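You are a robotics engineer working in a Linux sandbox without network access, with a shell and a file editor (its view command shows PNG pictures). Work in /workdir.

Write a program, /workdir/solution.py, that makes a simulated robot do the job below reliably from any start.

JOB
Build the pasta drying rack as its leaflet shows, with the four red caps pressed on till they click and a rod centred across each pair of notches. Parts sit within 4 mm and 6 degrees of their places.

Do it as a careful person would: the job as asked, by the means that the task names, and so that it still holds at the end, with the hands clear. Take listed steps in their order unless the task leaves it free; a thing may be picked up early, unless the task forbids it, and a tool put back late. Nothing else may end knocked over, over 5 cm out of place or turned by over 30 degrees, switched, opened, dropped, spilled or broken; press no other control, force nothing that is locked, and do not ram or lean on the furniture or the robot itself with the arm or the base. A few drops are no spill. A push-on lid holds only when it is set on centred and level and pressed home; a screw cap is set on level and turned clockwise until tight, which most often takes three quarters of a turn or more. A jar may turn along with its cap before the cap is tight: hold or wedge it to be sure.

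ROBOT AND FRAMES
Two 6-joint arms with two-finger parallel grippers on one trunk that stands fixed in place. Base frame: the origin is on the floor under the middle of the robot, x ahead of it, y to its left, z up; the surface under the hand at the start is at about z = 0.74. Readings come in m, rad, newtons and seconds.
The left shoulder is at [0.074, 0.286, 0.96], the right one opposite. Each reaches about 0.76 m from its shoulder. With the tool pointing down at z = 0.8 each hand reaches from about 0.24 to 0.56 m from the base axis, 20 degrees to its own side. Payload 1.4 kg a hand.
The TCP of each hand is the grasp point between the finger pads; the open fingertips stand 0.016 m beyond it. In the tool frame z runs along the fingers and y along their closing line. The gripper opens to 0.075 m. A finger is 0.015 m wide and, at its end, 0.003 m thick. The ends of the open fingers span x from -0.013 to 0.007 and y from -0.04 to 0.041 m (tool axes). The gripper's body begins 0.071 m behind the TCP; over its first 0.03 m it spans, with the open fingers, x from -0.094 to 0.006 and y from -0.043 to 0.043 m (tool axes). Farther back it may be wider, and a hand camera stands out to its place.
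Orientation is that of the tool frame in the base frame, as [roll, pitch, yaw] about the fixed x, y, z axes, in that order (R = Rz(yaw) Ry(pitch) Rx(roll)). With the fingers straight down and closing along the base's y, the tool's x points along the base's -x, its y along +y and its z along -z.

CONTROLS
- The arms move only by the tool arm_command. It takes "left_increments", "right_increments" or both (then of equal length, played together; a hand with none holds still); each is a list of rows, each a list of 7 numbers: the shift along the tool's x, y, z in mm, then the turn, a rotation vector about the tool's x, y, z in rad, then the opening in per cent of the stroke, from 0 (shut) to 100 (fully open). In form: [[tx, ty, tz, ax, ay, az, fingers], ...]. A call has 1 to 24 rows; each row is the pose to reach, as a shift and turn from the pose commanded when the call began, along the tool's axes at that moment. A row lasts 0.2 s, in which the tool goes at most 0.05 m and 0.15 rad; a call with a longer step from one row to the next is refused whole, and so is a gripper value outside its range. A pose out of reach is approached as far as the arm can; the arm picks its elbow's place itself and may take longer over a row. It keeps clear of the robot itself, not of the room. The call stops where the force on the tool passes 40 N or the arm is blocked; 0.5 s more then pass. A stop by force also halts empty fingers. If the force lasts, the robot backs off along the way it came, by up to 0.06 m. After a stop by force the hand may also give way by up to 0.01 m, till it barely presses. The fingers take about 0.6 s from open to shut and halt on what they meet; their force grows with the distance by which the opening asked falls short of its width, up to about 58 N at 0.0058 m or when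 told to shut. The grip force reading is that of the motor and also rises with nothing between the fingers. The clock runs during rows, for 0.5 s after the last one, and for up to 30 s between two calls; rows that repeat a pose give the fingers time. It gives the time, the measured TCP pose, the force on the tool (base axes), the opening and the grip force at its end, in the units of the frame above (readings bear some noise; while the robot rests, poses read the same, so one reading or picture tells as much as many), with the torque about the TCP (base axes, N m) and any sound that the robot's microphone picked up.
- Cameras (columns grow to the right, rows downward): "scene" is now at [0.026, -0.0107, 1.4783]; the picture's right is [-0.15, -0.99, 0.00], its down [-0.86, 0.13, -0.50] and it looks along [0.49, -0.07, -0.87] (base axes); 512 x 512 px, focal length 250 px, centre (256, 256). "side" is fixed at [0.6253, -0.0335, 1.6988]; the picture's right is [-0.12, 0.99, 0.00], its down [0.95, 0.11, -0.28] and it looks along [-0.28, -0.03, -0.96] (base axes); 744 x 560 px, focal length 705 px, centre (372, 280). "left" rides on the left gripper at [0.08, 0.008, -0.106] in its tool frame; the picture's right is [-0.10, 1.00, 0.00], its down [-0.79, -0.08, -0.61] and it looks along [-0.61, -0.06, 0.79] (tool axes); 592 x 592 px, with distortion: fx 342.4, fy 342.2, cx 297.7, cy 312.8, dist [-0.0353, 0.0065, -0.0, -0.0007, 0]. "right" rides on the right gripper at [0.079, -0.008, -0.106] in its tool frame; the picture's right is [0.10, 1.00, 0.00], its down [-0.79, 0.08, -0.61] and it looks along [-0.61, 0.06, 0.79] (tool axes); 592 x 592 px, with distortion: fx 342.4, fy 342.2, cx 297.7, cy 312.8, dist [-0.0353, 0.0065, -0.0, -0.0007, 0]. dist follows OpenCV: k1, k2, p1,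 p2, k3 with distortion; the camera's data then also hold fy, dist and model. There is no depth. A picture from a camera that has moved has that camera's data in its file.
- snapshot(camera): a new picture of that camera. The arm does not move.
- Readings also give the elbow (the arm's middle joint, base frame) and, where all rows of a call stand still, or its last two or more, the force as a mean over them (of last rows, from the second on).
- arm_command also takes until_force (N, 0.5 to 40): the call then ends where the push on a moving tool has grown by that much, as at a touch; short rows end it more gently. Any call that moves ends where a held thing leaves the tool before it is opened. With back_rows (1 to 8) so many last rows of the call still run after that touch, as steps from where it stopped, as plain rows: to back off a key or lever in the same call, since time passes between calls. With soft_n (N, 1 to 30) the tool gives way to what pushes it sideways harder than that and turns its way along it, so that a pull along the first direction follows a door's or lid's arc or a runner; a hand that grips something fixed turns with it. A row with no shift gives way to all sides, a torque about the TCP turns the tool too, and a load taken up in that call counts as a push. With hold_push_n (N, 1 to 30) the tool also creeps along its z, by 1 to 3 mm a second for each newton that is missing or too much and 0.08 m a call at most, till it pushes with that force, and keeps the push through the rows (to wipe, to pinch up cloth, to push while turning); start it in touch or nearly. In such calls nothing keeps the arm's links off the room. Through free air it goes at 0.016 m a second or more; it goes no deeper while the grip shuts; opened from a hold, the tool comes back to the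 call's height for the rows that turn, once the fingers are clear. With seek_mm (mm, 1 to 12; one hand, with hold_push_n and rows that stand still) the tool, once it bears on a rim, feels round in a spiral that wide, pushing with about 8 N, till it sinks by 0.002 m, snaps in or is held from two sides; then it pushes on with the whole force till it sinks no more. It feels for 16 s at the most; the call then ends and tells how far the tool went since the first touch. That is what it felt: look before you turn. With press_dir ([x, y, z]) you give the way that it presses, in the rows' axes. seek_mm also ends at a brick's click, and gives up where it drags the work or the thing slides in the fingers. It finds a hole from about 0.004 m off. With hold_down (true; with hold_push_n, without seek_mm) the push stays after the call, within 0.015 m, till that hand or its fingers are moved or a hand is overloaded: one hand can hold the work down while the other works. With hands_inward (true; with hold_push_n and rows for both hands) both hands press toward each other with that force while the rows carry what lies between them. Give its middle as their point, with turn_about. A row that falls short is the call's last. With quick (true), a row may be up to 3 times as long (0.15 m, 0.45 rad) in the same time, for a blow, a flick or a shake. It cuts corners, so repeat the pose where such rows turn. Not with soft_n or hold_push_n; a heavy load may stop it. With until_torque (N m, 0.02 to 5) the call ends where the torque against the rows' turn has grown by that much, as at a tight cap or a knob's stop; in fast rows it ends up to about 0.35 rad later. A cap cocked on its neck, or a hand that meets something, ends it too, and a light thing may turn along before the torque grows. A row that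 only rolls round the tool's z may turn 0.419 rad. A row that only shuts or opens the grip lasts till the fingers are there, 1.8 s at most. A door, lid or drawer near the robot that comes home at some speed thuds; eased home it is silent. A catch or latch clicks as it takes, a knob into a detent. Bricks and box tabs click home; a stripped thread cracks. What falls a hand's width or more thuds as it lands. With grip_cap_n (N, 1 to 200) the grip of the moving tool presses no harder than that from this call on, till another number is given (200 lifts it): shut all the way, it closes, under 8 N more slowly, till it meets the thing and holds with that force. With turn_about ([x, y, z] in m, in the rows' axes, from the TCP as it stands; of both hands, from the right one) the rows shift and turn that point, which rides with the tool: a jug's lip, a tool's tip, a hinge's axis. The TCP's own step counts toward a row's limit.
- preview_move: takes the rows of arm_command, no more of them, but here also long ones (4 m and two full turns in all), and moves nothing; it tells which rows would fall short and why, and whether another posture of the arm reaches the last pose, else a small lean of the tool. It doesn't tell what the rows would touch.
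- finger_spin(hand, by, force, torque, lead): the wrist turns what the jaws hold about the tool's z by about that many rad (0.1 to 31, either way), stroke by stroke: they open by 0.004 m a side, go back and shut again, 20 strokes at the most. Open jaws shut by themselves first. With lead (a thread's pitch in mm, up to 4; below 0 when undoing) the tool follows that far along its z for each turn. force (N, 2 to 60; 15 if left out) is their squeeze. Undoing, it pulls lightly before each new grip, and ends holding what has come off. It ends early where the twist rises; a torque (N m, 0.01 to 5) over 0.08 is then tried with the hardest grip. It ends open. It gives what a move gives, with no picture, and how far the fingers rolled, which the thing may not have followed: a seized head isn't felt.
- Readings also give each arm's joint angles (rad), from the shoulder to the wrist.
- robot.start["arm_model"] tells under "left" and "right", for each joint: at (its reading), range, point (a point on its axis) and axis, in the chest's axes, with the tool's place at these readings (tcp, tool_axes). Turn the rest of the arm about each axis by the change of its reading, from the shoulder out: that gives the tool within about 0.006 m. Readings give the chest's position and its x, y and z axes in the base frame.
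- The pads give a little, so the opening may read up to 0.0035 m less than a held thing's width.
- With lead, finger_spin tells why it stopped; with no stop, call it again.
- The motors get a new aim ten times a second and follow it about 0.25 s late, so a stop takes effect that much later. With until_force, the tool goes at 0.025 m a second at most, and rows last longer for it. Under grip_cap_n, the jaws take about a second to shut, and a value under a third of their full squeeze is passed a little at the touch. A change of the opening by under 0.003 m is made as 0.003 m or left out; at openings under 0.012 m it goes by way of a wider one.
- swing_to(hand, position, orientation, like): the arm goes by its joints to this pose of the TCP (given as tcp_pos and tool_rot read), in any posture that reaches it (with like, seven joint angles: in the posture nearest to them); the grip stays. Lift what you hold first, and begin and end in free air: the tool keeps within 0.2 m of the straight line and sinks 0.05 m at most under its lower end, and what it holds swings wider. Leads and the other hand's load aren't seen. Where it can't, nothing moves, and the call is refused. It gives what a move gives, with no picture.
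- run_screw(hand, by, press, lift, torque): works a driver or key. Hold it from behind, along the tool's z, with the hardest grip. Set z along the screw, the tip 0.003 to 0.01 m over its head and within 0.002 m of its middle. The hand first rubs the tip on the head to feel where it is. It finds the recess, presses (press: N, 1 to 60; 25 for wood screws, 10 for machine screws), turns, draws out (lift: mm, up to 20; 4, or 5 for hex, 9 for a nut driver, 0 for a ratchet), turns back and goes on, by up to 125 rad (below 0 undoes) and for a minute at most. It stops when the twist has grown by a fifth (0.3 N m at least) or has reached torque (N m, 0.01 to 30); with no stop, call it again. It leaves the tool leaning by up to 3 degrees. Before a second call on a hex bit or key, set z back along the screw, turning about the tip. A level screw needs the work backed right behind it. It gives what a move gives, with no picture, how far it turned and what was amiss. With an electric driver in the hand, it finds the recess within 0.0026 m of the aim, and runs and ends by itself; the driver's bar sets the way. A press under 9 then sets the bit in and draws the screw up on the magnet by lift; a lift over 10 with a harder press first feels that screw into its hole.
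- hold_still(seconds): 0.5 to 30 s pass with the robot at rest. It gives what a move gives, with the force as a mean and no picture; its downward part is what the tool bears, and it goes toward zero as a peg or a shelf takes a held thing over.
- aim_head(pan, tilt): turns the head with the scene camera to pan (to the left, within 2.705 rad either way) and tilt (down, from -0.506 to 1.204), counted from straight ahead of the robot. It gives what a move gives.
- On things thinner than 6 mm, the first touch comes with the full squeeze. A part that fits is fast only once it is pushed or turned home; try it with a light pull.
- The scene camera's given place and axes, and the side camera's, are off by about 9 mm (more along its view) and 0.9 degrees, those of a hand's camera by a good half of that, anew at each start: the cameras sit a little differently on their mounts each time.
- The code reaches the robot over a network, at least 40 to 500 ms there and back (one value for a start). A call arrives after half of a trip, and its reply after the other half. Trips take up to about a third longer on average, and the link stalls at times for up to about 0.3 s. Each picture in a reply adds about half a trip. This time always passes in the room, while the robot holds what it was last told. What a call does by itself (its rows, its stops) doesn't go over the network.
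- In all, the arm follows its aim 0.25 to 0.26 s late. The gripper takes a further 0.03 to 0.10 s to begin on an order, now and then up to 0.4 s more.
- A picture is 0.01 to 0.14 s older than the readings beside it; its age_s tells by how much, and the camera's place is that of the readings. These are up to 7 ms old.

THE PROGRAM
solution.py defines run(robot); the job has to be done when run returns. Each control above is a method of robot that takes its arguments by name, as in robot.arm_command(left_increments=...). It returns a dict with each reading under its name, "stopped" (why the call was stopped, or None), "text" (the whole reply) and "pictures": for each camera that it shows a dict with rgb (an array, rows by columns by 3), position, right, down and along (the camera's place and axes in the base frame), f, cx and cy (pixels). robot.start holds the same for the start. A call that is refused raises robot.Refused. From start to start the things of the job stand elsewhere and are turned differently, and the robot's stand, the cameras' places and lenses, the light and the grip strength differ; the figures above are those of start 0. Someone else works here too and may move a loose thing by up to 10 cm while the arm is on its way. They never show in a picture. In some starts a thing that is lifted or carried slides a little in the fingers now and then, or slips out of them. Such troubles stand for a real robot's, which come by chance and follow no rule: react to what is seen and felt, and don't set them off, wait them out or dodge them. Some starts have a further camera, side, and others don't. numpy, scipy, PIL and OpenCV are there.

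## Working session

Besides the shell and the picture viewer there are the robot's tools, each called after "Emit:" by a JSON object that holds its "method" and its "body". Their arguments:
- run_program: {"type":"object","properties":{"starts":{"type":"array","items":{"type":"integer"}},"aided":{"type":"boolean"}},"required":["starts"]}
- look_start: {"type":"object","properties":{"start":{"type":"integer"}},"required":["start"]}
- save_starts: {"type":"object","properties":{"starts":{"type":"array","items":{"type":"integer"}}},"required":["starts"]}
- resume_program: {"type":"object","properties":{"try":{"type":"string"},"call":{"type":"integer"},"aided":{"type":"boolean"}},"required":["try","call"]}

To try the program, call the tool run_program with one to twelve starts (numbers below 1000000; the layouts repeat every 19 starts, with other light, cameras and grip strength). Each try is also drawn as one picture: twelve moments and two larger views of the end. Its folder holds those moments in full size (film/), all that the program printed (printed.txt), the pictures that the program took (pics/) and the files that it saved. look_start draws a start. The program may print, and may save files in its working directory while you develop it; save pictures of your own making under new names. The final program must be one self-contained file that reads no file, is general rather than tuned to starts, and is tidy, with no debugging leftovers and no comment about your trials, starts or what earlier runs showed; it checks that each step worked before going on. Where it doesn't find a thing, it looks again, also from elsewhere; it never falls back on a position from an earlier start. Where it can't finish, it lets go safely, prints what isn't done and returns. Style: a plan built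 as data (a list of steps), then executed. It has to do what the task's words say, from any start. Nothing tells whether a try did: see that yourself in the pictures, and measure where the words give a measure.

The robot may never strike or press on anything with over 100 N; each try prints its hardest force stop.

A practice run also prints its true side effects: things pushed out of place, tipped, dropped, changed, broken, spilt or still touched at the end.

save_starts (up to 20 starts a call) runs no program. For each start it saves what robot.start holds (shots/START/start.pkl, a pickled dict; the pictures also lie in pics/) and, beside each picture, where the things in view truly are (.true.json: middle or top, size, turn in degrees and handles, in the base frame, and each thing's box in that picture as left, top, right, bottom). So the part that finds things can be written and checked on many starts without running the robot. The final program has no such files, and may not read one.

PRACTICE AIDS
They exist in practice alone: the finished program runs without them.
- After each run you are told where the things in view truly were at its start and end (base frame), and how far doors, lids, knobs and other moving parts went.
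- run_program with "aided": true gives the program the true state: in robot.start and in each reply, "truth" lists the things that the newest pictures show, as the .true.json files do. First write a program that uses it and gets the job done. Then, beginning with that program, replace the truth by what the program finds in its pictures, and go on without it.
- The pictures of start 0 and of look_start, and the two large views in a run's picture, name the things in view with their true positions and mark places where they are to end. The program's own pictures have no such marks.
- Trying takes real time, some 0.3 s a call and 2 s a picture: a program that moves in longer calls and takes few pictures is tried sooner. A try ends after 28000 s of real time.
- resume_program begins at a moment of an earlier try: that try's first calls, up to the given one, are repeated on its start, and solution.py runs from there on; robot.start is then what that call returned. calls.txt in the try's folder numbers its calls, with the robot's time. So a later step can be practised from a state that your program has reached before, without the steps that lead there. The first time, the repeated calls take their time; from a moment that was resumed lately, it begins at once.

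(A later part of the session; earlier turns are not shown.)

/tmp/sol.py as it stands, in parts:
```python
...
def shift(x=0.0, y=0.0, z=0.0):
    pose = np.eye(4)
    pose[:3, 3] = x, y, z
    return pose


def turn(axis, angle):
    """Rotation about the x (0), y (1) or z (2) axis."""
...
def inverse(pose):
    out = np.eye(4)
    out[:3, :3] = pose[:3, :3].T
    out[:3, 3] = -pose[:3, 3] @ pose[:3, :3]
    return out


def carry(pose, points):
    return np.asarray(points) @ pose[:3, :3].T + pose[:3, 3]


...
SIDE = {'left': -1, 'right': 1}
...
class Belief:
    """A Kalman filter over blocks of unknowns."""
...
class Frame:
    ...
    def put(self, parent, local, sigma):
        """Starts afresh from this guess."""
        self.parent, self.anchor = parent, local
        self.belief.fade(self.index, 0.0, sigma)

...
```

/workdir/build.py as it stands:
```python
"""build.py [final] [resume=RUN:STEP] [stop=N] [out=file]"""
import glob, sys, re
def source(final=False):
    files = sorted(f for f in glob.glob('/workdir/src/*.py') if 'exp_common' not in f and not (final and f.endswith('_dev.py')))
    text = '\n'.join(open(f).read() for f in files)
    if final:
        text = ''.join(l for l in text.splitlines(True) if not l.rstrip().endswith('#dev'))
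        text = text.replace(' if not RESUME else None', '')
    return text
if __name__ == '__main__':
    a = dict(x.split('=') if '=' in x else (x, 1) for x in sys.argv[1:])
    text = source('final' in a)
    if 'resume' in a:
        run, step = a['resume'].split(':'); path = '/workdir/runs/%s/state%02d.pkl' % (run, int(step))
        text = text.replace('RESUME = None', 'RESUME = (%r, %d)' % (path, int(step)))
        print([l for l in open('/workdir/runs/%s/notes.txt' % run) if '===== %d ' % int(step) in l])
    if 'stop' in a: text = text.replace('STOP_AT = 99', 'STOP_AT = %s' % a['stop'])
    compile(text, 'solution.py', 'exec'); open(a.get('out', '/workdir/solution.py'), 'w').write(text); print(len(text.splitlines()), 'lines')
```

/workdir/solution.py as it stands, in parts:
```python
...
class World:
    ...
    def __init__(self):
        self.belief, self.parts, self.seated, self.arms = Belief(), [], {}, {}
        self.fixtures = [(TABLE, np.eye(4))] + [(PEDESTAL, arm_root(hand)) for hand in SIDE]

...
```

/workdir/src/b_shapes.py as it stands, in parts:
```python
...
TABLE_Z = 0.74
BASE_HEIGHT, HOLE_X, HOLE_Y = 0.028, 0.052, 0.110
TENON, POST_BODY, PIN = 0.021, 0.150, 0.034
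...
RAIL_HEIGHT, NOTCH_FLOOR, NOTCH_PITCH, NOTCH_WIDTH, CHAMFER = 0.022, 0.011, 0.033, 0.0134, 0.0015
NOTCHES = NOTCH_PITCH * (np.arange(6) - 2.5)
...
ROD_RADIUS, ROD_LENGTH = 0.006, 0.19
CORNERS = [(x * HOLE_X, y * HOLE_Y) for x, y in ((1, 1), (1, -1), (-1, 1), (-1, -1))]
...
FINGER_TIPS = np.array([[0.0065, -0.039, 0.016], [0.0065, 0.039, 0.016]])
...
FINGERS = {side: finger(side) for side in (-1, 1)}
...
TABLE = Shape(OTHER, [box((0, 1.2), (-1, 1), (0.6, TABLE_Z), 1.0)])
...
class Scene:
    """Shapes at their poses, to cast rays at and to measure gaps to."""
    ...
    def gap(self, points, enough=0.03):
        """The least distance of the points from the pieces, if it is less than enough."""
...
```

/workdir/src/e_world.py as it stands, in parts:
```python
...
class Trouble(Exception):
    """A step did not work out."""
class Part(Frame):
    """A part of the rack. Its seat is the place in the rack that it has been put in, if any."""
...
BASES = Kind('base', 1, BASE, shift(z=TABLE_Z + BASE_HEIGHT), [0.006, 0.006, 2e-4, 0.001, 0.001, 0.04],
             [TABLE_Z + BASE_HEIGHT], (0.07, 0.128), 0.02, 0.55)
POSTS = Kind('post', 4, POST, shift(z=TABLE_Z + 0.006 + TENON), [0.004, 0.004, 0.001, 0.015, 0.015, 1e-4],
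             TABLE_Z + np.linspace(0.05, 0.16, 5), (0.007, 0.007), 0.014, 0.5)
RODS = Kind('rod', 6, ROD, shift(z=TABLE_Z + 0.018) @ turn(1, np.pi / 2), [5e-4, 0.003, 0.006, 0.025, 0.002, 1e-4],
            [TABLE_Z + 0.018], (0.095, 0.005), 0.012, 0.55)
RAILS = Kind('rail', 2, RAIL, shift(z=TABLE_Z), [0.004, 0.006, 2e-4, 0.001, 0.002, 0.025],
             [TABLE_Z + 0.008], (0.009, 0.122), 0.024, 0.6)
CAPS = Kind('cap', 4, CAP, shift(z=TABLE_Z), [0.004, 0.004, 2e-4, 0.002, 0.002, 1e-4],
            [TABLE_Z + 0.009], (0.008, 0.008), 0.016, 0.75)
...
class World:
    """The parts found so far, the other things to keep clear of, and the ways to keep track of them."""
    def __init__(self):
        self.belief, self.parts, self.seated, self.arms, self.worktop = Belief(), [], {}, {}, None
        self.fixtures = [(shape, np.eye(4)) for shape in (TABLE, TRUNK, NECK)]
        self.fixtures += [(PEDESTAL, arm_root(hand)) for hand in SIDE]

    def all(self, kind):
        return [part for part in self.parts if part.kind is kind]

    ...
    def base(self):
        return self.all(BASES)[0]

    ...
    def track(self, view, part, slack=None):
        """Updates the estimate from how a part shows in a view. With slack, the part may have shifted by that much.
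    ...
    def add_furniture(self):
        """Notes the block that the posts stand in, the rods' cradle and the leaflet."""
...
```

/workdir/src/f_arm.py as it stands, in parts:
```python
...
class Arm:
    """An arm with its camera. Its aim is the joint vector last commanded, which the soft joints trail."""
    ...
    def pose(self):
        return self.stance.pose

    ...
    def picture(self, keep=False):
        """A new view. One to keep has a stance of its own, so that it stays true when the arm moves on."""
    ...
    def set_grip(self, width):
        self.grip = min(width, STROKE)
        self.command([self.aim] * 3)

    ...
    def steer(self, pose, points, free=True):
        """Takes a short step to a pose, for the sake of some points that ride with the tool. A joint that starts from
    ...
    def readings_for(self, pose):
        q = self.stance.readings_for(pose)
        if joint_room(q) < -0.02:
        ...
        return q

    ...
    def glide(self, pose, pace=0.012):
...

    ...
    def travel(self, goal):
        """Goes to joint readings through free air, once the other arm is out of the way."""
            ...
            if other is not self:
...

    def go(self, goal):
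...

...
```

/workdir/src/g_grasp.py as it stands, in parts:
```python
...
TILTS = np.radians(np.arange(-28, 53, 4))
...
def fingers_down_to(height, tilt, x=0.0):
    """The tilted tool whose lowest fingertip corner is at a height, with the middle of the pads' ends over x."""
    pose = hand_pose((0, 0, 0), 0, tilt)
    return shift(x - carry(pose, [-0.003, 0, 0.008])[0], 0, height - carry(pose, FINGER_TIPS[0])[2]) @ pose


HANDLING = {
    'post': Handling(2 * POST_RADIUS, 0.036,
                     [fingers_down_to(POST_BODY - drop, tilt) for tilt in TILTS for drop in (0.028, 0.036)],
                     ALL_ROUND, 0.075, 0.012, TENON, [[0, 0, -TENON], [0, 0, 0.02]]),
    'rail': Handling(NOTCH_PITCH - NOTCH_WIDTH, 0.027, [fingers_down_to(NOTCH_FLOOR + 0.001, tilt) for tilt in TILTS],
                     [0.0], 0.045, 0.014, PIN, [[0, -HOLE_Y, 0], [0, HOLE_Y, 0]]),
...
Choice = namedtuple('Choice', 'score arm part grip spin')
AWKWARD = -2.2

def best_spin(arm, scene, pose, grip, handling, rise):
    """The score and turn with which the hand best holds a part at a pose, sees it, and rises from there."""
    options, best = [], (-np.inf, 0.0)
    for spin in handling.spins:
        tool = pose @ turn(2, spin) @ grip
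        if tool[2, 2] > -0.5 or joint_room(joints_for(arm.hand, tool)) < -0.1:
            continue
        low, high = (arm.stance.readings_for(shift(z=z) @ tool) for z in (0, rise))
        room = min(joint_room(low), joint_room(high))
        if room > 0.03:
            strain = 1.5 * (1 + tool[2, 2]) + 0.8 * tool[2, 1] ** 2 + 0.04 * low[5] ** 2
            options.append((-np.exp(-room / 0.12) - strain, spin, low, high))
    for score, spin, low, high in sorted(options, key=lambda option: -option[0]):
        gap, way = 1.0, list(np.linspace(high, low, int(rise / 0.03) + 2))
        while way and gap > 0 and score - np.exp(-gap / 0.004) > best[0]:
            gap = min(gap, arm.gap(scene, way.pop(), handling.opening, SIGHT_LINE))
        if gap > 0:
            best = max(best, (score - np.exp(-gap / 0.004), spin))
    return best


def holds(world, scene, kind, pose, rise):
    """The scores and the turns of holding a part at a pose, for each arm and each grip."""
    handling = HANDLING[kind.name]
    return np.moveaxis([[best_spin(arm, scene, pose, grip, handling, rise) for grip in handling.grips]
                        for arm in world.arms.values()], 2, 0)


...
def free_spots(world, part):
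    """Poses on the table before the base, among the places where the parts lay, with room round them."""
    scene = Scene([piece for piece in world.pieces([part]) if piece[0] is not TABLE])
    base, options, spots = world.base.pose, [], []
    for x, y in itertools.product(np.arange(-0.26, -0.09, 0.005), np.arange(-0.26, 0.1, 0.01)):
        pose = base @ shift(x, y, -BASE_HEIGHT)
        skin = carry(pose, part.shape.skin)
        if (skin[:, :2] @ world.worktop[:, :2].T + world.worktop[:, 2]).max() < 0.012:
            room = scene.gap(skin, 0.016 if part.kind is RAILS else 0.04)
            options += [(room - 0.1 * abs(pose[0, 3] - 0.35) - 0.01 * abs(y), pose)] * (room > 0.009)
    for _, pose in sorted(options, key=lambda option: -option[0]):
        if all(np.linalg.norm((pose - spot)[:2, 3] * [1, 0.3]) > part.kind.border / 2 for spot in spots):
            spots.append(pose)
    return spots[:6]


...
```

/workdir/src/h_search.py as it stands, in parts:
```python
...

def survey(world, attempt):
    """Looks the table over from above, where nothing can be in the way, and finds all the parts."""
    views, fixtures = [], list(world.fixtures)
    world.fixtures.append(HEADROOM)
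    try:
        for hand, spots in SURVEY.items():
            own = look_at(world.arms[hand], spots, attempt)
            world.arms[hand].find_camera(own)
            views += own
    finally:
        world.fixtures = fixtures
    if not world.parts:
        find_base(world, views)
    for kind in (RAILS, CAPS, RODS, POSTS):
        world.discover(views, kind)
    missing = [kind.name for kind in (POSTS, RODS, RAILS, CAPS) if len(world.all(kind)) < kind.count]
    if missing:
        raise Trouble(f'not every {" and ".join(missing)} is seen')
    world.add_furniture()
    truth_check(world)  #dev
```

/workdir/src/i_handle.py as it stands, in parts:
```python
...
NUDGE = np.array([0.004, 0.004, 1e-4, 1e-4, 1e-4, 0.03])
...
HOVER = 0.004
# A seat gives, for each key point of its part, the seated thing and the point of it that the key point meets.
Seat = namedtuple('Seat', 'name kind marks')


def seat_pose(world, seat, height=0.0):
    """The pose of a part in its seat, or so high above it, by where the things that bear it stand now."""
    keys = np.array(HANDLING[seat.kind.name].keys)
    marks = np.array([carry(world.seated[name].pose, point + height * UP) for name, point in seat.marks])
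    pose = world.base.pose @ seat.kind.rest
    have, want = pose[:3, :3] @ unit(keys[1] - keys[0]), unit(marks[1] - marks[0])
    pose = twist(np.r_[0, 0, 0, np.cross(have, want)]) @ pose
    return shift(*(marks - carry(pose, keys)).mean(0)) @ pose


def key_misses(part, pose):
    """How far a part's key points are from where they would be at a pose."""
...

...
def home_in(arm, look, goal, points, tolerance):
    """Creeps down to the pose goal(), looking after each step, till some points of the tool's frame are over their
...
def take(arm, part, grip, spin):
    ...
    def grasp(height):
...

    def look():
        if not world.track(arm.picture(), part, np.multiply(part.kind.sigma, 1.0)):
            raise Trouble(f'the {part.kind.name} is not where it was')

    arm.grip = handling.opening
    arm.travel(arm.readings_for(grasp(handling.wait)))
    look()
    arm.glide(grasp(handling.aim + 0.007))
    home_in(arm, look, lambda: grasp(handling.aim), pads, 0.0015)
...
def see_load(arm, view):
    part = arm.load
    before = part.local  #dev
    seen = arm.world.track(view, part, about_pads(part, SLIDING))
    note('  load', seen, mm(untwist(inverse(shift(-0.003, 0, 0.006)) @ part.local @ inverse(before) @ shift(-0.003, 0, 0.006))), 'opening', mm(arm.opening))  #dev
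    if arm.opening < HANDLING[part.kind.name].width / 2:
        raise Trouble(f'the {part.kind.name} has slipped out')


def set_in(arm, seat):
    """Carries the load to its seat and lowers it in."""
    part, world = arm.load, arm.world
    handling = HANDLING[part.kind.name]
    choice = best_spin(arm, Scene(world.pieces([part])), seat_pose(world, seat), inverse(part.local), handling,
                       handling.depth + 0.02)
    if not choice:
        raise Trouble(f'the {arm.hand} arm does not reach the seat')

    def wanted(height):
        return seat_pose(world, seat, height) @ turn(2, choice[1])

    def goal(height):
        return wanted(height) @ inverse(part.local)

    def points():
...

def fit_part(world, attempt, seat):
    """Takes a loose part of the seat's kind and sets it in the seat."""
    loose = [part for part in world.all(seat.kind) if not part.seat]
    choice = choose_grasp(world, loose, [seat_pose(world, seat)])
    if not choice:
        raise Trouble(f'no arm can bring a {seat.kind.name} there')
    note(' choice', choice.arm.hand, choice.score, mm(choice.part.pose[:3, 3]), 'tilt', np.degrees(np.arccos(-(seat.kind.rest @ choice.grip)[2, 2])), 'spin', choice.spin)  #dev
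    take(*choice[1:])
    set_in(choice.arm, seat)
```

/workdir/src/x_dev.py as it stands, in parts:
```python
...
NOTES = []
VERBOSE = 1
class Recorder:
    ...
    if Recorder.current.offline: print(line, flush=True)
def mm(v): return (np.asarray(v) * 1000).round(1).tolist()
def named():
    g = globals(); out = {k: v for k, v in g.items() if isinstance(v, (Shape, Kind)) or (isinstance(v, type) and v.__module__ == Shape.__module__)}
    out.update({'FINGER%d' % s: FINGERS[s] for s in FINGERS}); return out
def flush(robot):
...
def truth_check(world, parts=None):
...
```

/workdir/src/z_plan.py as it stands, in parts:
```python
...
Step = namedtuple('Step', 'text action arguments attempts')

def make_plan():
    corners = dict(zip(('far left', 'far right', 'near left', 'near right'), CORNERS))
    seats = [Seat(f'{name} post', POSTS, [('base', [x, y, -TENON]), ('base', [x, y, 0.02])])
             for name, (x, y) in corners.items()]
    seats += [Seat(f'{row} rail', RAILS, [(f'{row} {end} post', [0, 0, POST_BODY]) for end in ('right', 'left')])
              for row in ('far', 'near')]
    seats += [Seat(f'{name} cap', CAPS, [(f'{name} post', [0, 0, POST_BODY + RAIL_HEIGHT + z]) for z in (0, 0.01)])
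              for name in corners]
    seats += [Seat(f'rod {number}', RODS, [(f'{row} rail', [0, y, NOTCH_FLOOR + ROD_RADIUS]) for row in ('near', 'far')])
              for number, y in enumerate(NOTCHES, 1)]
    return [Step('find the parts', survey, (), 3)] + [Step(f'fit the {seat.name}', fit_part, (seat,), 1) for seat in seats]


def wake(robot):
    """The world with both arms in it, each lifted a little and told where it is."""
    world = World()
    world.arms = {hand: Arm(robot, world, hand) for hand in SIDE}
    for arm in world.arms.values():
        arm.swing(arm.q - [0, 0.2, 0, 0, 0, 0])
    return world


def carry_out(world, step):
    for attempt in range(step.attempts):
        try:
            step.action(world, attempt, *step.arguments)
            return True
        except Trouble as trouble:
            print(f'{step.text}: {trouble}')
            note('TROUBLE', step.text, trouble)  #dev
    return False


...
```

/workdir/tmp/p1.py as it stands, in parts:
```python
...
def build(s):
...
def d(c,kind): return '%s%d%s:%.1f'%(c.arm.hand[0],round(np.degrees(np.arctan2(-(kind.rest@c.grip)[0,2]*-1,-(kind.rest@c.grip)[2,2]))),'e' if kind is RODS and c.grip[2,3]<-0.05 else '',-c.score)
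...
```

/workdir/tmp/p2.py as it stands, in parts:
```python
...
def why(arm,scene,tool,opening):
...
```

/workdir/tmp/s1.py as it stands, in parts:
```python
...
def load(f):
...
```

```bash
cd /workdir; python3 - <<'E'
def sub(f,a,b,n=1):
    s=open(f).read(); assert s.count(a)>=1,(f,a); open(f,'w').write(s.replace(a,b) if n==0 else s.replace(a,b,n))
sub('src/g_grasp.py',"""            options += [(room - 0.1 * abs(pose[0, 3] - 0.35) - 0.01 * abs(y), pose)] * (room > 0.009)
""","""            if room > 0.009:
                options.append((room - 0.1 * abs(pose[0, 3] - 0.35) - 0.01 * abs(y), pose))
""")
E
(OMP_NUM_THREADS=1 python3 tmp/p1.py 0 2 4 6 8 10 12 14 16 18 > tmp/o1.txt 2>&1 &  OMP_NUM_THREADS=1 python3 tmp/p1.py 1 3 5 7 9 11 13 15 17 > tmp/o2.txt 2>&1; wait); sort -n tmp/o1.txt tmp/o2.txt | sed 's/  */ /g' | awk -F'|' '{print $1 "|" $3 "|" $4}'
```

```text
0 0.2 0.1 0.2 R 1.5 inf >r4:1.5[ 0.44 -0.06] >r0:1.1[ 0.33 -0.1 ] | r32:1.5 r20:1.1 | l32:0.8 r24:0.7 l28:0.7 15s
1 0.6 0.1 0.1 R 1.7 1.4 | r40:1.7 r16:1.4 | l40:1.1 r28:0.8 r36:0.9 10s
2 0.1 0.8 0.1 R 1.5 inf >r8:1.5[ 0.45 -0.07] >r0:1.1[ 0.35 -0.11] | r32:1.5 r20:1.1 | l40:1.1 r24:0.6 r36:0.9 12s
3 0.1 0.1 0.6 R inf inf >r12:1.8[ 0.46 -0.03] >r0:1.3[ 0.35 -0.05] | r40:1.8 >r12:2.1[0.33 0.05]l52:2.1 r24:1.3 | l36:1.0 r24:0.6 r36:1.1 13s
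4 0.1 0.1 0.4 R 1.5 inf >r4:1.5[ 0.44 -0.07] >r0:1.1[ 0.34 -0.1 ] | r32:1.5 r20:1.1 | l32:0.9 r20:0.6 r28:0.7 16s
5 0.2 0.1 0.2 R 1.7 inf >r12:1.7[ 0.46 -0.03] >l0:1.2[ 0.34 -0. ] | r40:1.7 r24:1.2 | l36:0.9 r24:0.6 r36:0.9 16s
6 0.1 0.4 0.5 R 1.5 inf >r4:1.4[ 0.45 -0.09] >r0:1.1[ 0.34 -0.12] | r32:1.4 r20:1.1 | r40:1.1 r24:0.6 r28:0.7 13s
7 0.3 0.5 0.2 R inf inf >r0:1.2[ 0.39 -0.09] >r-4:1.1[ 0.29 -0.09] | r20:1.2 r8:1.1 | r32:0.8 r16:0.4 r28:0.7 18s
8 0.1 0.2 0.4 R 1.5 1.1 | r32:1.5 r20:1.1 | r40:1.1 r28:0.8 r24:0.6 13s
9 0.1 0.4 0.1 R 1.6 inf >r8:1.6[ 0.44 -0.03] >r0:1.2[ 0.34 -0.07] | r36:1.6 r20:1.2 | r44:1.2 r24:0.6 r32:0.8 14s
10 inf >r-24:0.8[ 0.25 -0.23] 0.1 0.8 R inf inf >r8:1.5[ 0.41 -0.02] >l-28:inf[ 0.33 -0.02] | r32:1.5 r20:1.2 | l28:0.7 r16:0.7 l24:0.9 31s
11 0.3 0.4 0.2 R 1.5 inf >r8:1.5[ 0.46 -0.08] >r0:1.1[ 0.35 -0.11] | r32:1.5 r20:1.1 | l40:1.1 r24:0.6 r28:0.7 15s
12 0.3 1.2 >r24:0.5[ 0.27 -0.18] 0.1 R inf inf >r4:1.5[ 0.42 -0.03] >l-28:inf[ 0.33 -0.04] | r32:1.5 r20:1.1 | l24:0.6 r20:0.5 r-28:1.0 33s
13 0.7 0.2 0.1 R 1.6 inf >r8:1.6[ 0.48 -0.08] >r0:1.1[ 0.35 -0.11] | r36:1.6 r20:1.1 | r44:1.2 r28:0.6 r36:1.0 13s
14 0.2 0.3 0.1 R 1.7 inf >r12:1.7[ 0.44 -0.02] >r0:1.2[ 0.34 -0.02] | r36:1.7 r20:1.2 | l36:0.9 r24:0.6 r32:0.8 16s
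15 inf >r28:0.6[ 0.33 -0.23] 0.3 0.1 R 1.5 1.1 | r32:1.5 r20:1.1 | l36:1.0 r24:0.6 r28:0.7 25s
16 0.1 1.2 >r24:0.6[ 0.31 -0.29] 0.2 R 1.3 inf >r4:1.3[ 0.46 -0.14] >r0:1.0[ 0.32 -0.14] | r28:1.3 r16:1.0 | r36:1.0 r24:0.6 r20:0.5 28s
17 0.1 0.5 0.6 R 1.6 inf >r12:1.6[ 0.47 -0.07] >r0:1.1[ 0.33 -0.09] | r36:1.6 r20:1.1 | r44:1.3 r32:0.8 r36:0.9 13s
18 0.2 0.1 inf >r28:0.7[ 0.37 -0.33] R 1.7 inf >r12:1.7[ 0.49 -0.08] >r0:1.2[ 0.35 -0.08] | r40:1.7 r20:1.2 | l44:1.3 r32:0.8 r32:0.8 26s
```

```bash
cd /workdir; python3 - <<'E'
def sub(f,a,b,n=1):
    s=open(f).read(); assert s.count(a)>=1,(f,a); open(f,'w').write(s.replace(a,b) if n==0 else s.replace(a,b,n))
s=open('src/g_grasp.py').read()
i=s.index("def holds(")
s=s[:i]+'''def holds(world, pieces, kind, pose, rise=None):
    """The scores and the turns of holding a part at a pose among pieces, for each arm and each grip."""
    handling, scene = HANDLING[kind.name], Scene(pieces)
    return np.moveaxis([[best_spin(arm, scene, pose, grip, handling, rise or handling.wait) for grip in handling.grips]
                        for arm in world.arms.values()], 2, 0)


def choose_grasp(world, part, here, there):
    """The best arm and grip, given the holds where a part is and their scores where it is to go."""
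    scores = here[0] + there
    arm, grip = np.unravel_index(scores.argmax(), scores.shape)
    return Choice(scores[arm, grip], list(world.arms.values())[arm], part, HANDLING[part.kind.name].grips[grip],
                  here[1][arm, grip])


def free_spots(world, pieces, kind):
    """At each of some distances before the base, the roomiest pose on the stretch of table where the parts lay."""
    scene, spots = Scene([piece for piece in pieces if piece[0] is not TABLE]), []
    for x in np.arange(-0.101, 0.24 - world.base.pose[0, 3], -0.6 * kind.border):
        options = [(0.009, None)]
        for y in sorted(np.arange(-0.26, 0.1, 0.01), key=lambda y: abs(y + 0.02)):
            pose = world.base.pose @ shift(x, y, -BASE_HEIGHT)
            skin = carry(pose, kind.shape.skin)
            if (skin[:, :2] @ world.worktop[:, :2].T + world.worktop[:, 2]).max() < 0.012:
                options.append((scene.gap(skin, 0.02 if kind is RAILS else 0.04).round(3), pose))
        spots.append(max(options, key=lambda option: option[0])[1])
    return [spot for spot in spots if spot is not None]


def choose_layover(world, part, spots, now, later, there):
    """A grasp that brings a part to one of the spots among the pieces now, such that a second grasp can take it on
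    from among the later ones. Failing that, the spot is the one farthest from the trunk."""
    here, options = holds(world, now + [(part.shape, part.pose)], part.kind, part.pose), [(-np.inf, None, None)]
    for spot in spots:
        choice = choose_grasp(world, part, here, holds(world, now, part.kind, spot)[0])
        if choice.score > -np.inf:
            second = (there + holds(world, later + [(part.shape, spot)], part.kind, spot)[0]).max()
            options.append((choice.score + max(second, 50 * (spot[0, 3] - 1)), choice, spot))
    return max(options, key=lambda option: option[0])
'''
s=s.replace("AWKWARD = -2.2","AWKWARD = -2.0")
open('src/g_grasp.py','w').write(s)

s=open('src/i_handle.py').read()
s=s.replace('''# A seat gives, for each key point of its part, the seated thing and the point of it that the key point meets.
Seat = namedtuple('Seat', 'name kind marks')
''','')
s=s.replace("    pose = world.base.pose @ seat.kind.rest\n","    pose = world.base.pose @ seat.place\n")
s=s.replace('''    def look():
        if not world.track(arm.picture(), part, np.multiply(part.kind.sigma, 1.0)):
            raise Trouble(f'the {part.kind.name} is not where it was')

    arm.grip = handling.opening
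    arm.travel(arm.readings_for(grasp(handling.wait)))
    look()
''','''    def look(hidden_will_do=True):
        seen = world.track(arm.picture(), part, np.multiply(part.kind.sigma, 1.0))
        if not (seen or seen is None and hidden_will_do):
            world.parts.remove(part)
            raise Trouble(f'the {part.kind.name} is not where it was')

    arm.grip = handling.opening
    arm.travel(arm.readings_for(grasp(handling.wait)))
    look(False)
''')
s=s.replace('''    if arm.opening < HANDLING[part.kind.name].width / 2:
        raise''','''    if arm.opening < HANDLING[part.kind.name].width / 2:
        arm.load = None
        arm.world.parts.remove(part)
        raise''')
i=s.index("def fit_part")
s=s[:i]+'''def lay_down(arm, spot):
    """Carries the load to a spot and leaves it lying there."""
    part, world = arm.load, arm.world
    handling = HANDLING[part.kind.name]
    spot = spot @ turn(2, best_spin(arm, Scene(world.pieces([part])), spot, inverse(part.local), handling,
                                    handling.wait)[1])

    def goal(height):
        return shift(z=height) @ spot @ inverse(part.local)

    def look():
        view = arm.picture()
        world.track(view, world.base, NUDGE)
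        see_load(arm, view)

    points = carry(part.local, handling.keys)
    arm.travel(arm.readings_for(goal(handling.wait)))
    look()
    arm.glide(goal(0.018))
    home_in(arm, look, lambda: goal(0.008), points, 0.003)
    arm.steer(goal(-0.002), points, False)
    note('  laid', mm(key_misses(part, spot)))  #dev
    arm.load = None
    part.put(None, spot, part.kind.sigma)
    arm.set_grip(handling.opening)
    arm.glide(shift(z=handling.wait) @ arm.pose)
    if not world.track(arm.picture(), part):
        world.parts.remove(part)
        raise Trouble(f'the {part.kind.name} does not lie where it was put')
    truth_check(world, [part])  #dev
'''
s=s.replace('''    choice = best_spin(arm, Scene(world.pieces([part])), seat_pose(world, seat), inverse(part.local), handling,
                       handling.depth + 0.02)
    if not choice:
''','''    score, spin = best_spin(arm, Scene(world.pieces([part])), seat_pose(world, seat), inverse(part.local), handling,
                            handling.depth + 0.02)
    if score == -np.inf:
''').replace("turn(2, choice[1])","turn(2, spin)")
open('src/i_handle.py','w').write(s)

open('src/y_steps.py','w').write('''
# ---------------------------------------------------------------- the steps

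# A seat has its part's pose on the base and, for each key point of the part, the thing and the point that it meets.
Seat = namedtuple('Seat', 'name kind place marks')
CORNER_NAMES = dict(zip(('far left', 'far right', 'near left', 'near right'), CORNERS))
SEATS = (
    [Seat(f'{name} post', POSTS, shift(x, y), [('base', [x, y, z]) for z in (-TENON, 0.02)])
     for name, (x, y) in CORNER_NAMES.items()]
    + [Seat(f'{row} rail', RAILS, shift(x, 0, POST_BODY),
            [(f'{row} {end} post', [0, 0, POST_BODY]) for end in ('right', 'left')])
       for row, x in (('far', HOLE_X), ('near', -HOLE_X))]
    + [Seat(f'{name} cap', CAPS, shift(x, y, POST_BODY + RAIL_HEIGHT),
            [(f'{name} post', [0, 0, POST_BODY + RAIL_HEIGHT + z]) for z in (0, 0.01)])
       for name, (x, y) in CORNER_NAMES.items()]
    + [Seat(f'rod {number}', RODS, shift(0, y, POST_BODY + NOTCH_FLOOR + ROD_RADIUS) @ turn(1, np.pi / 2),
            [(f'{row} rail', [0, y, NOTCH_FLOOR + ROD_RADIUS]) for row in ('near', 'far')])
       for number, y in enumerate(NOTCHES, 1)])


def seats_for(kind):
    return [seat for seat in SEATS if seat.kind is kind]


def loose(world, kind):
    return [part for part in world.all(kind) if not part.seat]


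def seat_holds(world, pieces, seat):
    return holds(world, pieces, seat.kind, world.base.pose @ seat.place, HANDLING[seat.kind.name].depth + 0.02)[0]


def foresee(world, seat, without):
    """The pieces that will stand about when it comes to a seat, but for the rails that lie loose now."""
    filled = itertools.takewhile(lambda other: other is not seat and other.kind is not CAPS, SEATS)
    return world.pieces(world.all(POSTS) + world.all(RAILS) + [without]) + [
        (other.kind.shape, world.base.pose @ other.place) for other in filled]


def within_reach(world, part, later, there, rise=None):
    here = holds(world, later + [(part.shape, part.pose)], part.kind, part.pose, rise)
    return choose_grasp(world, part, here, there).score > AWKWARD


def lay_over(world, part, later, there, spots=None):
    """Moves a part to a spot from which it is more easily taken on. Tells whether there was such a spot."""
    now = world.pieces([part])
    _, choice, spot = choose_layover(world, part, spots or free_spots(world, now, part.kind), now, later, there)
    if not choice or np.linalg.norm((spot - part.pose)[:3, 3]) < 0.01:
        return False
    note(' layover', describe(choice), mm(spot[:3, 3]))  #dev
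    take(*choice[1:])
    lay_down(choice.arm, spot)
    return True


def clear_caps(world):
    """Fetches the caps that the rack would stand in the way of."""
    seat = seats_for(CAPS)[-1]
    for cap in loose(world, CAPS):
        later = foresee(world, seat, cap)
        there = seat_holds(world, later, seat)
        if not within_reach(world, cap, later, there, 0.15):
            lay_over(world, cap, later, there)


def clear_rails(world):
    """Moves the rails out from under the trunk, if the posts would stand in the way of doing that later."""
    first, second = sorted(loose(world, RAILS), key=lambda rail: -rail.pose[0, 3])
    laters = [foresee(world, seat, None) for seat in seats_for(RAILS)]
    far, near = ((later, seat_holds(world, later, seat)) for later, seat in zip(laters, seats_for(RAILS)))
    if within_reach(world, first, *far) and (within_reach(world, second, *near) or choose_layover(
            world, second, free_spots(world, laters[1], RAILS), laters[1], *near)[0] > 2 * AWKWARD):
        return
    if first.pose[2, 3] < TABLE_Z + BASE_HEIGHT / 2:
        lay_over(world, first, *far, [world.base.pose @ shift(x) for x in (0, -0.015)])
    for _ in range(3):
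        if within_reach(world, second, *near) or not lay_over(world, second, *near):
            break


def fit_part(world, seat):
    """Takes a loose part of the seat's kind and sets it in the seat."""
    for _ in range(3):
        pieces = world.pieces()
        there = seat_holds(world, pieces, seat)
        choices = [choose_grasp(world, part, holds(world, pieces, part.kind, part.pose), there)
                   for part in loose(world, seat.kind)]
        choices.sort(key=lambda choice: -choice.score)
        if choices[0].score > AWKWARD or seat.kind not in (RAILS, CAPS) or not any(
                lay_over(world, choice.part, world.pieces([choice.part]), there) for choice in choices):
            break
    if choices[0].score == -np.inf:
        raise Trouble(f'no arm can bring a {seat.kind.name} there')
    note(' choice', describe(choices[0]))  #dev
    take(*choices[0][1:])
    set_in(choices[0].arm, seat)
''')
sub('src/x_dev.py',"def mm(v)","""def describe(c): return '%s %.2f %s tilt %d spin %.2f' % (c.arm.hand, c.score, mm(c.part.pose[:3, 3]), round(np.degrees(np.arctan2((c.part.kind.rest @ c.grip)[0, 2], -(c.part.kind.rest @ c.grip)[2, 2]))), c.spin) + (' end' if c.part.kind is RODS and c.grip[2, 3] < -0.05 else '')
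def mm(v)""")
s=open('src/z_plan.py').read()
i=s.index("def make_plan"); j=s.index("def wake")
s=s[:i]+'''def make_plan():
    return [Step('find the parts', survey, (), 3),
            Step('bring the caps within reach', clear_caps, (), 1),
            Step('bring the rails within reach', clear_rails, (), 1),
            *(Step(f'fit the {seat.name}', fit_part, (seat,), 1) for seat in SEATS)]


'''+s[j:]
s=s.replace("step.action(world, attempt, *step.arguments)","step.action(world, *step.arguments)")
open('src/z_plan.py','w').write(s)
sub('src/h_search.py',"def survey(world, attempt):","def survey(world):")
sub('src/h_search.py',"spots, attempt)","spots, world.surveys)")
sub('src/h_search.py',"        world.fixtures = fixtures\n","        world.fixtures, world.surveys = fixtures, world.surveys + 1\n")
sub('src/e_world.py',"self.belief, self.parts, self.seated, self.arms, self.worktop = Belief(), [], {}, {}, None","self.belief, self.parts, self.seated, self.arms = Belief(), [], {}, {}\n        self.worktop, self.surveys = None, 0")
sub('src/x_dev.py',"(Shape, Kind))","(Shape, Kind, Seat))")
sub('src/x_dev.py',"out.update({'FINGER","out.update({'SEAT%d' % k: s for k, s in enumerate(SEATS)}); out.update({'FINGER")
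sub('src/x_dev.py',"VERBOSE = 1","VERBOSE = 0")
open('tmp/p1.py','w').write(open('tmp/p1.py').read().split("def d(c")[0]+'''
def take(arm,part,grip,spin): arm.load=part
def lay_down(arm,spot): arm.load.put(None,spot,arm.load.kind.sigma); arm.load=None
def set_in(arm,seat): arm.load.put(None,arm.world.base.pose@seat.place,arm.load.kind.sigma); arm.load.seat=seat; arm.load=None
def note(*a):
    w=a[1].split(); out.append(('>' if 'lay' in a[0] else '')+w[0][0]+w[6]+':'+w[1][1:4]+('@%d'%a[2][0] if len(a)>2 else ''))
if __name__=='__main__':
  for s in map(int,sys.argv[1:]):
    W=build(s); t=time.time(); out=[]
    clear_caps(W); out.append('|'); clear_rails(W)
    for k,seat in enumerate(SEATS[:9]):
        if k in(0,4,6): out.append('|')
        if k<4: p=loose(W,POSTS)[0]; p.put(None,W.base.pose@seat.place,POSTS.sigma); p.seat=seat; continue
        try: fit_part(W,seat)
        except Trouble as e: out.append('FAIL')
    print(s,*out,'%.0fs'%(time.time()-t),flush=True)
''')
E
(OMP_NUM_THREADS=1 python3 tmp/p1.py 0 2 4 6 8 10 12 14 16 18 > tmp/o1.txt 2>&1 &  OMP_NUM_THREADS=1 python3 tmp/p1.py 1 3 5 7 9 11 13 15 17 > tmp/o2.txt 2>&1; wait); sort -n tmp/o1.txt tmp/o2.txt | sed 's/  */ /g'
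```

```text
 ^^^
 ^^^
 for s in map(int,sys.argv[1:]):
 for s in map(int,sys.argv[1:]):
 File "/workdir/tmp/p1.py", line 8, in <module>
 File "/workdir/tmp/p1.py", line 8, in <module>
NameError: name 'sys' is not defined. Did you forget to import 'sys'?
NameError: name 'sys' is not defined. Did you forget to import 'sys'?
Traceback (most recent call last):
Traceback (most recent call last):
```

```bash
cd /workdir; cat > /tmp/h.py <<'E'
import pickle,json,glob,time,sys
sys.path.insert(0,'/workdir'); import build as B; exec(compile(B.source(),'sol','exec'))
class R: pass
def build(s):
    r=R(); r.start=pickle.load(open(f'shots/{s}/start.pkl','rb')); W=World()
    for h in SIDE: W.arms[h]=Arm(r,W,h)
    T={}
    for f in glob.glob(f'shots/{s}/pics/*.true.json'):
        for t in json.load(open(f))['things']: T[(t['name'],tuple(t['centre']))]=t
    for name,kind in (('rack base',BASES),('rack post',POSTS),('drying rod',RODS),('notched rail',RAILS),('post cap',CAPS)):
        for t in T.values():
            if t['name']==name: W.parts.append(Part(W.belief,kind,shift(*t['centre'][:2])@turn(2,np.radians((t['yaw']+180)%180-90))@kind.rest,kind.sigma))
    W.add_furniture(); return W
E
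cat tmp/p1.py >> /tmp/h.py; cp /tmp/h.py tmp/p1.py
(OMP_NUM_THREADS=1 python3 tmp/p1.py 0 2 4 6 8 10 12 14 16 18 > tmp/o1.txt 2>&1 &  OMP_NUM_THREADS=1 python3 tmp/p1.py 1 3 5 7 9 11 13 15 17 > tmp/o2.txt 2>&1; wait); sort -n tmp/o1.txt tmp/o2.txt | sed 's/  */ /g'
```

```text
 ~~~~~~~~~~~^^^
 ~~~~~~~~~~~^^^
 clear_caps(W); out.append('|'); clear_rails(W)
 clear_caps(W); out.append('|'); clear_rails(W)
 File "/workdir/tmp/p1.py", line 23, in <module>
 File "/workdir/tmp/p1.py", line 23, in <module>
 File "sol", line 1223, in free_spots
 File "sol", line 1223, in free_spots
 File "sol", line 1640, in clear_rails
 File "sol", line 1640, in clear_rails
AttributeError: 'float' object has no attribute 'round'
AttributeError: 'float' object has no attribute 'round'
Traceback (most recent call last):
Traceback (most recent call last):
```

```bash
cd /workdir; sed -i 's/options.append((scene.gap(skin, 0.02 if kind is RAILS else 0.04).round(3), pose))/options.append((round(scene.gap(skin, 0.02 if kind is RAILS else 0.04), 3), pose))/' src/g_grasp.py
(OMP_NUM_THREADS=1 python3 tmp/p1.py 0 2 4 6 8 10 12 14 16 18 > tmp/o1.txt 2>&1 &  OMP_NUM_THREADS=1 python3 tmp/p1.py 1 3 5 7 9 11 13 15 17 > tmp/o2.txt 2>&1; wait); sort -n tmp/o1.txt tmp/o2.txt | sed 's/  */ /g'
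```

```text
0 | | | r32:1.4 >r0:0.8@324 r20:1.1 | l32:0.8 r24:0.6 l28:0.6 14s
1 | | | r40:1.7 r16:1.4 | l40:1.1 r28:0.7 r36:0.9 9s
2 | | | r32:1.5 >r0:0.8@336 r20:1.1 | l40:1.0 r24:0.5 r36:0.9 11s
3 | >r12:1.0@459 >r0:0.8@342 | | r40:1.8 l28:1.3 | l36:0.9 r24:0.5 r36:1.1 10s
4 | | | r32:1.4 >r-4:0.9@327 r20:1.1 | l32:0.8 r20:0.5 r28:0.6 11s
5 | | | r40:1.7 >r0:0.8@341 r24:1.2 | l36:0.9 r24:0.5 r36:0.8 12s
6 | | | r32:1.4 >r0:0.8@324 r20:1.0 | r40:1.0 r24:0.5 r28:0.6 8s
7 | >r0:0.8@391 | | r20:1.1 >r-4:1.0@291 r8:1.1 | r32:0.7 r16:0.4 r28:0.7 9s
8 | | | r32:1.5 r20:1.0 | r40:1.0 r28:0.7 r24:0.5 10s
9 | | | r36:1.6 >r0:0.8@324 r20:1.1 | r44:1.2 r24:0.5 r32:0.7 11s
10 >r-24:0.8@254 | >r8:0.9@414 | | r32:1.5 FAIL | l24:0.6 r16:0.6 l24:0.8 36s
11 | | | r32:1.5 >r0:0.8@329 r20:1.1 | l40:1.0 r24:0.6 r28:0.7 10s
12 | >r4:0.9@417 | | r32:1.4 FAIL | l44:1.1 r-28:0.8 r32:1.3 10s
13 | | | r36:1.6 >r0:0.8@346 r20:1.1 | r44:1.2 r28:0.6 r36:1.0 10s
14 | | | r36:1.6 >r0:0.8@327 r20:1.1 | l36:0.9 r24:0.6 r32:0.8 9s
15 >r28:0.5@354 | | | r32:1.5 r20:1.1 | r40:1.1 r24:0.6 r28:0.7 25s
16 | | | r28:1.3 >r0:0.8@328 r16:1.0 | r36:0.9 r24:0.6 r24:0.8 8s
17 | | | r36:1.6 >r0:0.8@345 r20:1.1 | r44:1.2 r32:0.8 r36:0.9 6s
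18 >r28:0.6@385 | | | r40:1.7 >r0:0.8@347 r20:1.1 | l44:1.2 r32:0.7 r32:0.8 35s
```

```bash
cd /workdir; cat > tmp/p3.py <<'E'
import sys; sys.path.insert(0,'/workdir/tmp'); import p1; globals().update({k:v for k,v in vars(p1).items() if k!='__name__'}); p1.out=[]
exec(open('tmp/p2.py').read().split('for s in map')[0].split('vars(p1))')[1])
for s in (10,12):
    W=build(s); clear_rails(W); r=min(W.all(RAILS),key=lambda r:r.pose[0,3]); H=HANDLING['rail']; scene=Scene(W.pieces([r]))
    print(s,'tilt      ',*['%-4d'%t for t in np.degrees(TILTS[:10]).round()])
    for pose in [r.pose]+free_spots(W,W.pieces([r]),RAILS):
        for arm in W.arms.values():
            print('  %-6d%-6s'%(pose[0,3]*1000,arm.hand),*[why(arm,scene,pose@g,H.opening) for g in H.grips[:10]],'|',*[why(arm,scene,shift(z=0.045)@pose@g,H.opening) for g in H.grips[:6]])
E
python3 tmp/p3.py
```

```text
10 tilt       -28  -24  -20  -16  -12  -8   -4   0    4    8   
  225   left   pB11 pB13 sT13 sT6  sT1  sT-5 sT-9 sT-9 sT-9 sT-9 | c?30 sT25 sT20 sT16 sT13 sT8 
  225   right  pB11 pB13 sT13 sT6  sT1  sT-5 sT-9 sT-9 sT-9 sT-9 | c?30 sT25 sT20 sT16 sT13 sT8 
  328   left   Jx   fR-6 fR-9 fR-9 fR-3 fR3  fB8  fB10 fB11 fB13 | Jx   Je   fR27 fB28 fB29 fB30
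  328   right  fB-9 fR-6 fR-9 fR-9 fR-3 fR3  fB8  fB10 fB11 fB13 | fR11 fR19 fR27 fB28 fB29 fB30
  313   left   J3   fR-8 fR-6 fR-9 fR-2 fR4  fR11 fR16 fB19 cT11 | Je   fR19 fR27 c?30 c?30 c?30
  313   right  fB-9 fR-8 fR-6 fR-9 fR-2 fR4  fR11 fR16 fB19 cT11 | fR11 fR19 fR27 c?30 c?30 c?30
  299   left   fB-9 pR-8 fR-2 fR1  fR5  fR8  fR13 cT18 cT11 cT4  | J3   fR19 fR27 c?30 c?30 c?30
  299   right  fB-9 pR-8 fR-2 fR1  fR5  fR8  fR13 cT18 cT11 cT4  | fR11 fR19 fR27 c?30 c?30 c?30
  285   left   fB-9 fB-4 pR4  pR8  pR16 fR20 cT20 cT13 cT5  cT-2 | fR15 fR19 fR27 c?30 c?30 c?30
  285   right  fB-9 fB-4 pR4  pR8  pR16 fR20 cT20 cT13 cT5  cT-2 | fR15 fR19 fR27 c?30 c?30 c?30
  270   left   fB-9 fB-4 fB4  fB12 fB18 cT16 cT10 cT5  cT-1 cT-8 | fR24 fR28 c?30 c?30 c?30 c?30
  270   right  fB-9 fB-4 fB4  fB12 fB18 cT16 cT10 cT5  cT-1 cT-8 | fR24 fR28 c?30 c?30 c?30 c?30
  256   left   fB-4 fB0  fB4  fB12 fB19 cT15 cT10 cT5  cT-1 cT-8 | pR29 c?30 c?30 c?30 c?30 sT29
  256   right  fB-4 fB0  fB4  fB12 fB19 cT15 cT10 cT5  cT-1 cT-8 | pR29 c?30 c?30 c?30 c?30 sT29
  241   left   pB3  fB9  fB13 fB16 sT13 sT6  sT2  sT-5 sT-9 sT-9 | c?30 c?30 c?30 sT29 sT24 sT20
  241   right  pB3  fB9  fB13 fB16 sT13 sT6  sT2  sT-5 sT-9 sT-9 | c?30 c?30 c?30 sT29 sT24 sT20
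12 tilt       -28  -24  -20  -16  -12  -8   -4   0    4    8   
  221   left   pB17 sT17 sT10 sT3  sT-2 sT-8 sT-9 sT-9 sT-9 sT-9 | sT27 sT22 sT17 sT13 sT9  sT5 
  221   right  pB17 sT17 sT10 sT3  sT-2 sT-8 sT-9 sT-9 sT-9 sT-9 | sT27 sT22 sT17 sT13 sT9  sT5 
  331   left   Jx   Jx   Je   fR-9 fR-3 fR3  fB8  fB10 fB11 fB13 | Jx   Jx   Je   fB28 fB29 fB30
  331   right  fB-9 fR-6 fR-9 fR-9 fR-3 fR3  fB8  fB10 fB11 fB13 | fR11 fR19 fR27 fB28 fB29 fB30
  316   left   Jx   Je   fR-6 fR-9 fR-2 fR4  fR11 fR16 fB19 cT14 | Jx   Je   fR27 c?30 c?30 c?30
  316   right  fB-9 fR-8 fR-6 fR-9 fR-2 fR4  fR11 fR16 fB19 cT14 | fR11 fR19 fR27 c?30 c?30 c?30
  302   left   Je   pR-8 fR-2 fR1  fR5  fR8  fR13 fR19 cT13 cT6  | Je   J3   fR27 c?30 c?30 c?30
  302   right  fB-9 pR-8 fR-2 fR1  fR5  fR8  fR13 fR19 cT13 cT6  | fR11 fR19 fR27 c?30 c?30 c?30
  288   left   fB-9 fB-4 pR4  pR8  pR16 fR20 cT21 cT15 cT8  cT1  | J3   fR19 fR27 c?30 c?30 c?30
  288   right  fB-9 fB-4 pR4  pR8  pR16 fR20 cT21 cT15 cT8  cT1  | fR15 fR19 fR27 c?30 c?30 c?30
  273   left   fB-9 fB-4 fB4  fB12 fB18 cT18 cT11 cT5  cT-1 cT-8 | fR24 fR28 c?30 c?30 c?30 c?30
  273   right  fB-9 fB-4 fB4  fB12 fB18 cT18 cT11 cT5  cT-1 cT-8 | fR24 fR28 c?30 c?30 c?30 c?30
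  259   left   fB-4 fB0  fB4  fB12 fB19 cT15 cT10 cT5  cT-1 cT-8 | pR29 c?30 c?30 c?30 c?30 c?30
  259   right  fB-4 fB0  fB4  fB12 fB19 cT15 cT10 cT5  cT-1 cT-8 | pR29 c?30 c?30 c?30 c?30 c?30
  244   left   pB3  fB9  fB13 fB16 sT16 sT8  sT2  sT-2 sT-8 sT-9 | c?30 c?30 c?30 c?30 sT27 sT21
  244   right  pB3  fB9  fB13 fB16 sT16 sT8  sT2  sT-2 sT-8 sT-9 | c?30 c?30 c?30 c?30 sT27 sT21
```

```bash
cd /workdir; python3 - <<'E'
def sub(f,a,b,n=1):
    s=open(f).read(); assert s.count(a)>=1,(f,a); open(f,'w').write(s.replace(a,b) if n==0 else s.replace(a,b,n))
sub('src/g_grasp.py',"height - carry(pose, FINGER_TIPS[0])[2]) @ pose","height - carry(pose, FINGERS[1].skin)[:, 2].min()) @ pose")
E
(OMP_NUM_THREADS=1 python3 tmp/p1.py 10 > tmp/o1.txt 2>&1 &  OMP_NUM_THREADS=1 python3 tmp/p1.py 12 7 > tmp/o2.txt 2>&1; wait); sort -n tmp/o1.txt tmp/o2.txt | sed 's/  */ /g'; python3 build.py
```

```text
7 | >r0:0.8@391 >r-12:1.1@276 >r0:0.8@291 | | r20:1.1 r8:1.1 | r32:0.7 r16:0.4 r28:0.7 10s
10 >r-24:0.9@254 | >r8:0.9@414 >r-12:1.1@299 >r4:0.9@328 | | r32:1.4 r20:1.1 | l24:0.6 r16:0.6 l24:0.9 37s
12 | >r8:0.9@417 >r-16:1.7@302 >r4:0.8@331 | | r32:1.4 r20:1.0 | l-28:1.1 r20:0.5 r32:1.4 13s
1720 lines
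```

```bash
cd /workdir; sed -i 's/max(second, 50 \* (spot\[0, 3\] - 1))/max(second, 12 * (spot[0, 3] - 1))/' src/g_grasp.py; python3 build.py stop=11
```

```text
1720 lines
```

Emit:
{"method": "run_program", "body": {"starts": [0], "aided": true}}

```text
start 0: the program ran to its end; ended at 355 s after 240 calls; force stops 0; side effects: dr rail0 is still touched; picture: runs/015_start0/film.png
truly, at the start (base frame, m): rack base middle [0.454, -0.064, 0.754], turned -90.0 degrees; rack post middle [0.373, -0.328, 0.848], turned -80.0 degrees; rack post middle [0.424, -0.318, 0.848], turned -80.0 degrees; rack post middle [0.475, -0.309, 0.848], turned -80.0 degrees; rack post middle [0.526, -0.299, 0.848], turned -80.0 degrees; notched rail middle [0.352, -0.084, 0.751], turned -91.0 degrees; notched rail middle [0.258, -0.04, 0.751], turned -77.0 degrees; drying rod middle [0.418, 0.234, 0.758], turned -95.0 degrees; drying rod middle [0.416, 0.207, 0.758], turned -95.0 degrees; drying rod middle [0.413, 0.18, 0.758], turned -95.0 degrees; drying rod middle [0.411, 0.153, 0.758], turned -95.0 degrees; drying rod middle [0.409, 0.126, 0.758], turned -95.0 degrees; drying rod middle [0.406, 0.099, 0.758], turned -95.0 degrees; post cap middle [0.233, -0.236, 0.75], turned 161.0 degrees; post cap middle [0.282, -0.227, 0.75], turned 61.0 degrees; post cap middle [0.249, -0.303, 0.75], turned 89.0 degrees
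truly, at the end (base frame, m): rack base middle [0.454, -0.064, 0.754], turned -90.0 degrees; rack post middle [0.505, 0.047, 0.849], turned -32.0 degrees; rack post middle [0.506, -0.174, 0.849], turned -79.0 degrees; rack post middle [0.401, 0.046, 0.849], turned -39.0 degrees; rack post middle [0.402, -0.174, 0.849], turned -58.0 degrees; notched rail middle [0.35, -0.085, 0.794], turned -91.0 degrees; notched rail middle [0.258, -0.04, 0.751], turned -77.0 degrees; drying rod middle [0.418, 0.234, 0.758], turned -95.0 degrees; drying rod middle [0.416, 0.207, 0.758], turned -95.0 degrees; drying rod middle [0.413, 0.18, 0.758], turned -95.0 degrees; drying rod middle [0.411, 0.153, 0.758], turned -95.0 degrees; drying rod middle [0.409, 0.126, 0.758], turned -95.0 degrees; drying rod middle [0.406, 0.099, 0.758], turned -95.0 degrees; post cap middle [0.233, -0.236, 0.75], turned 161.0 degrees; post cap middle [0.282, -0.227, 0.75], turned 61.0 degrees; post cap middle [0.249, -0.303, 0.75], turned 89.0 degrees
find the parts: not every post is seen
fit the far rail: the right arm finds no clear way
Not done: fit the far rail; fit the near rail; fit the far left cap; fit the far right cap; fit the near left cap; fit the near right cap; fit the rod 1; fit the rod 2; fit the rod 3; fit the rod 4; fit the rod 5; fit the rod 6
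```

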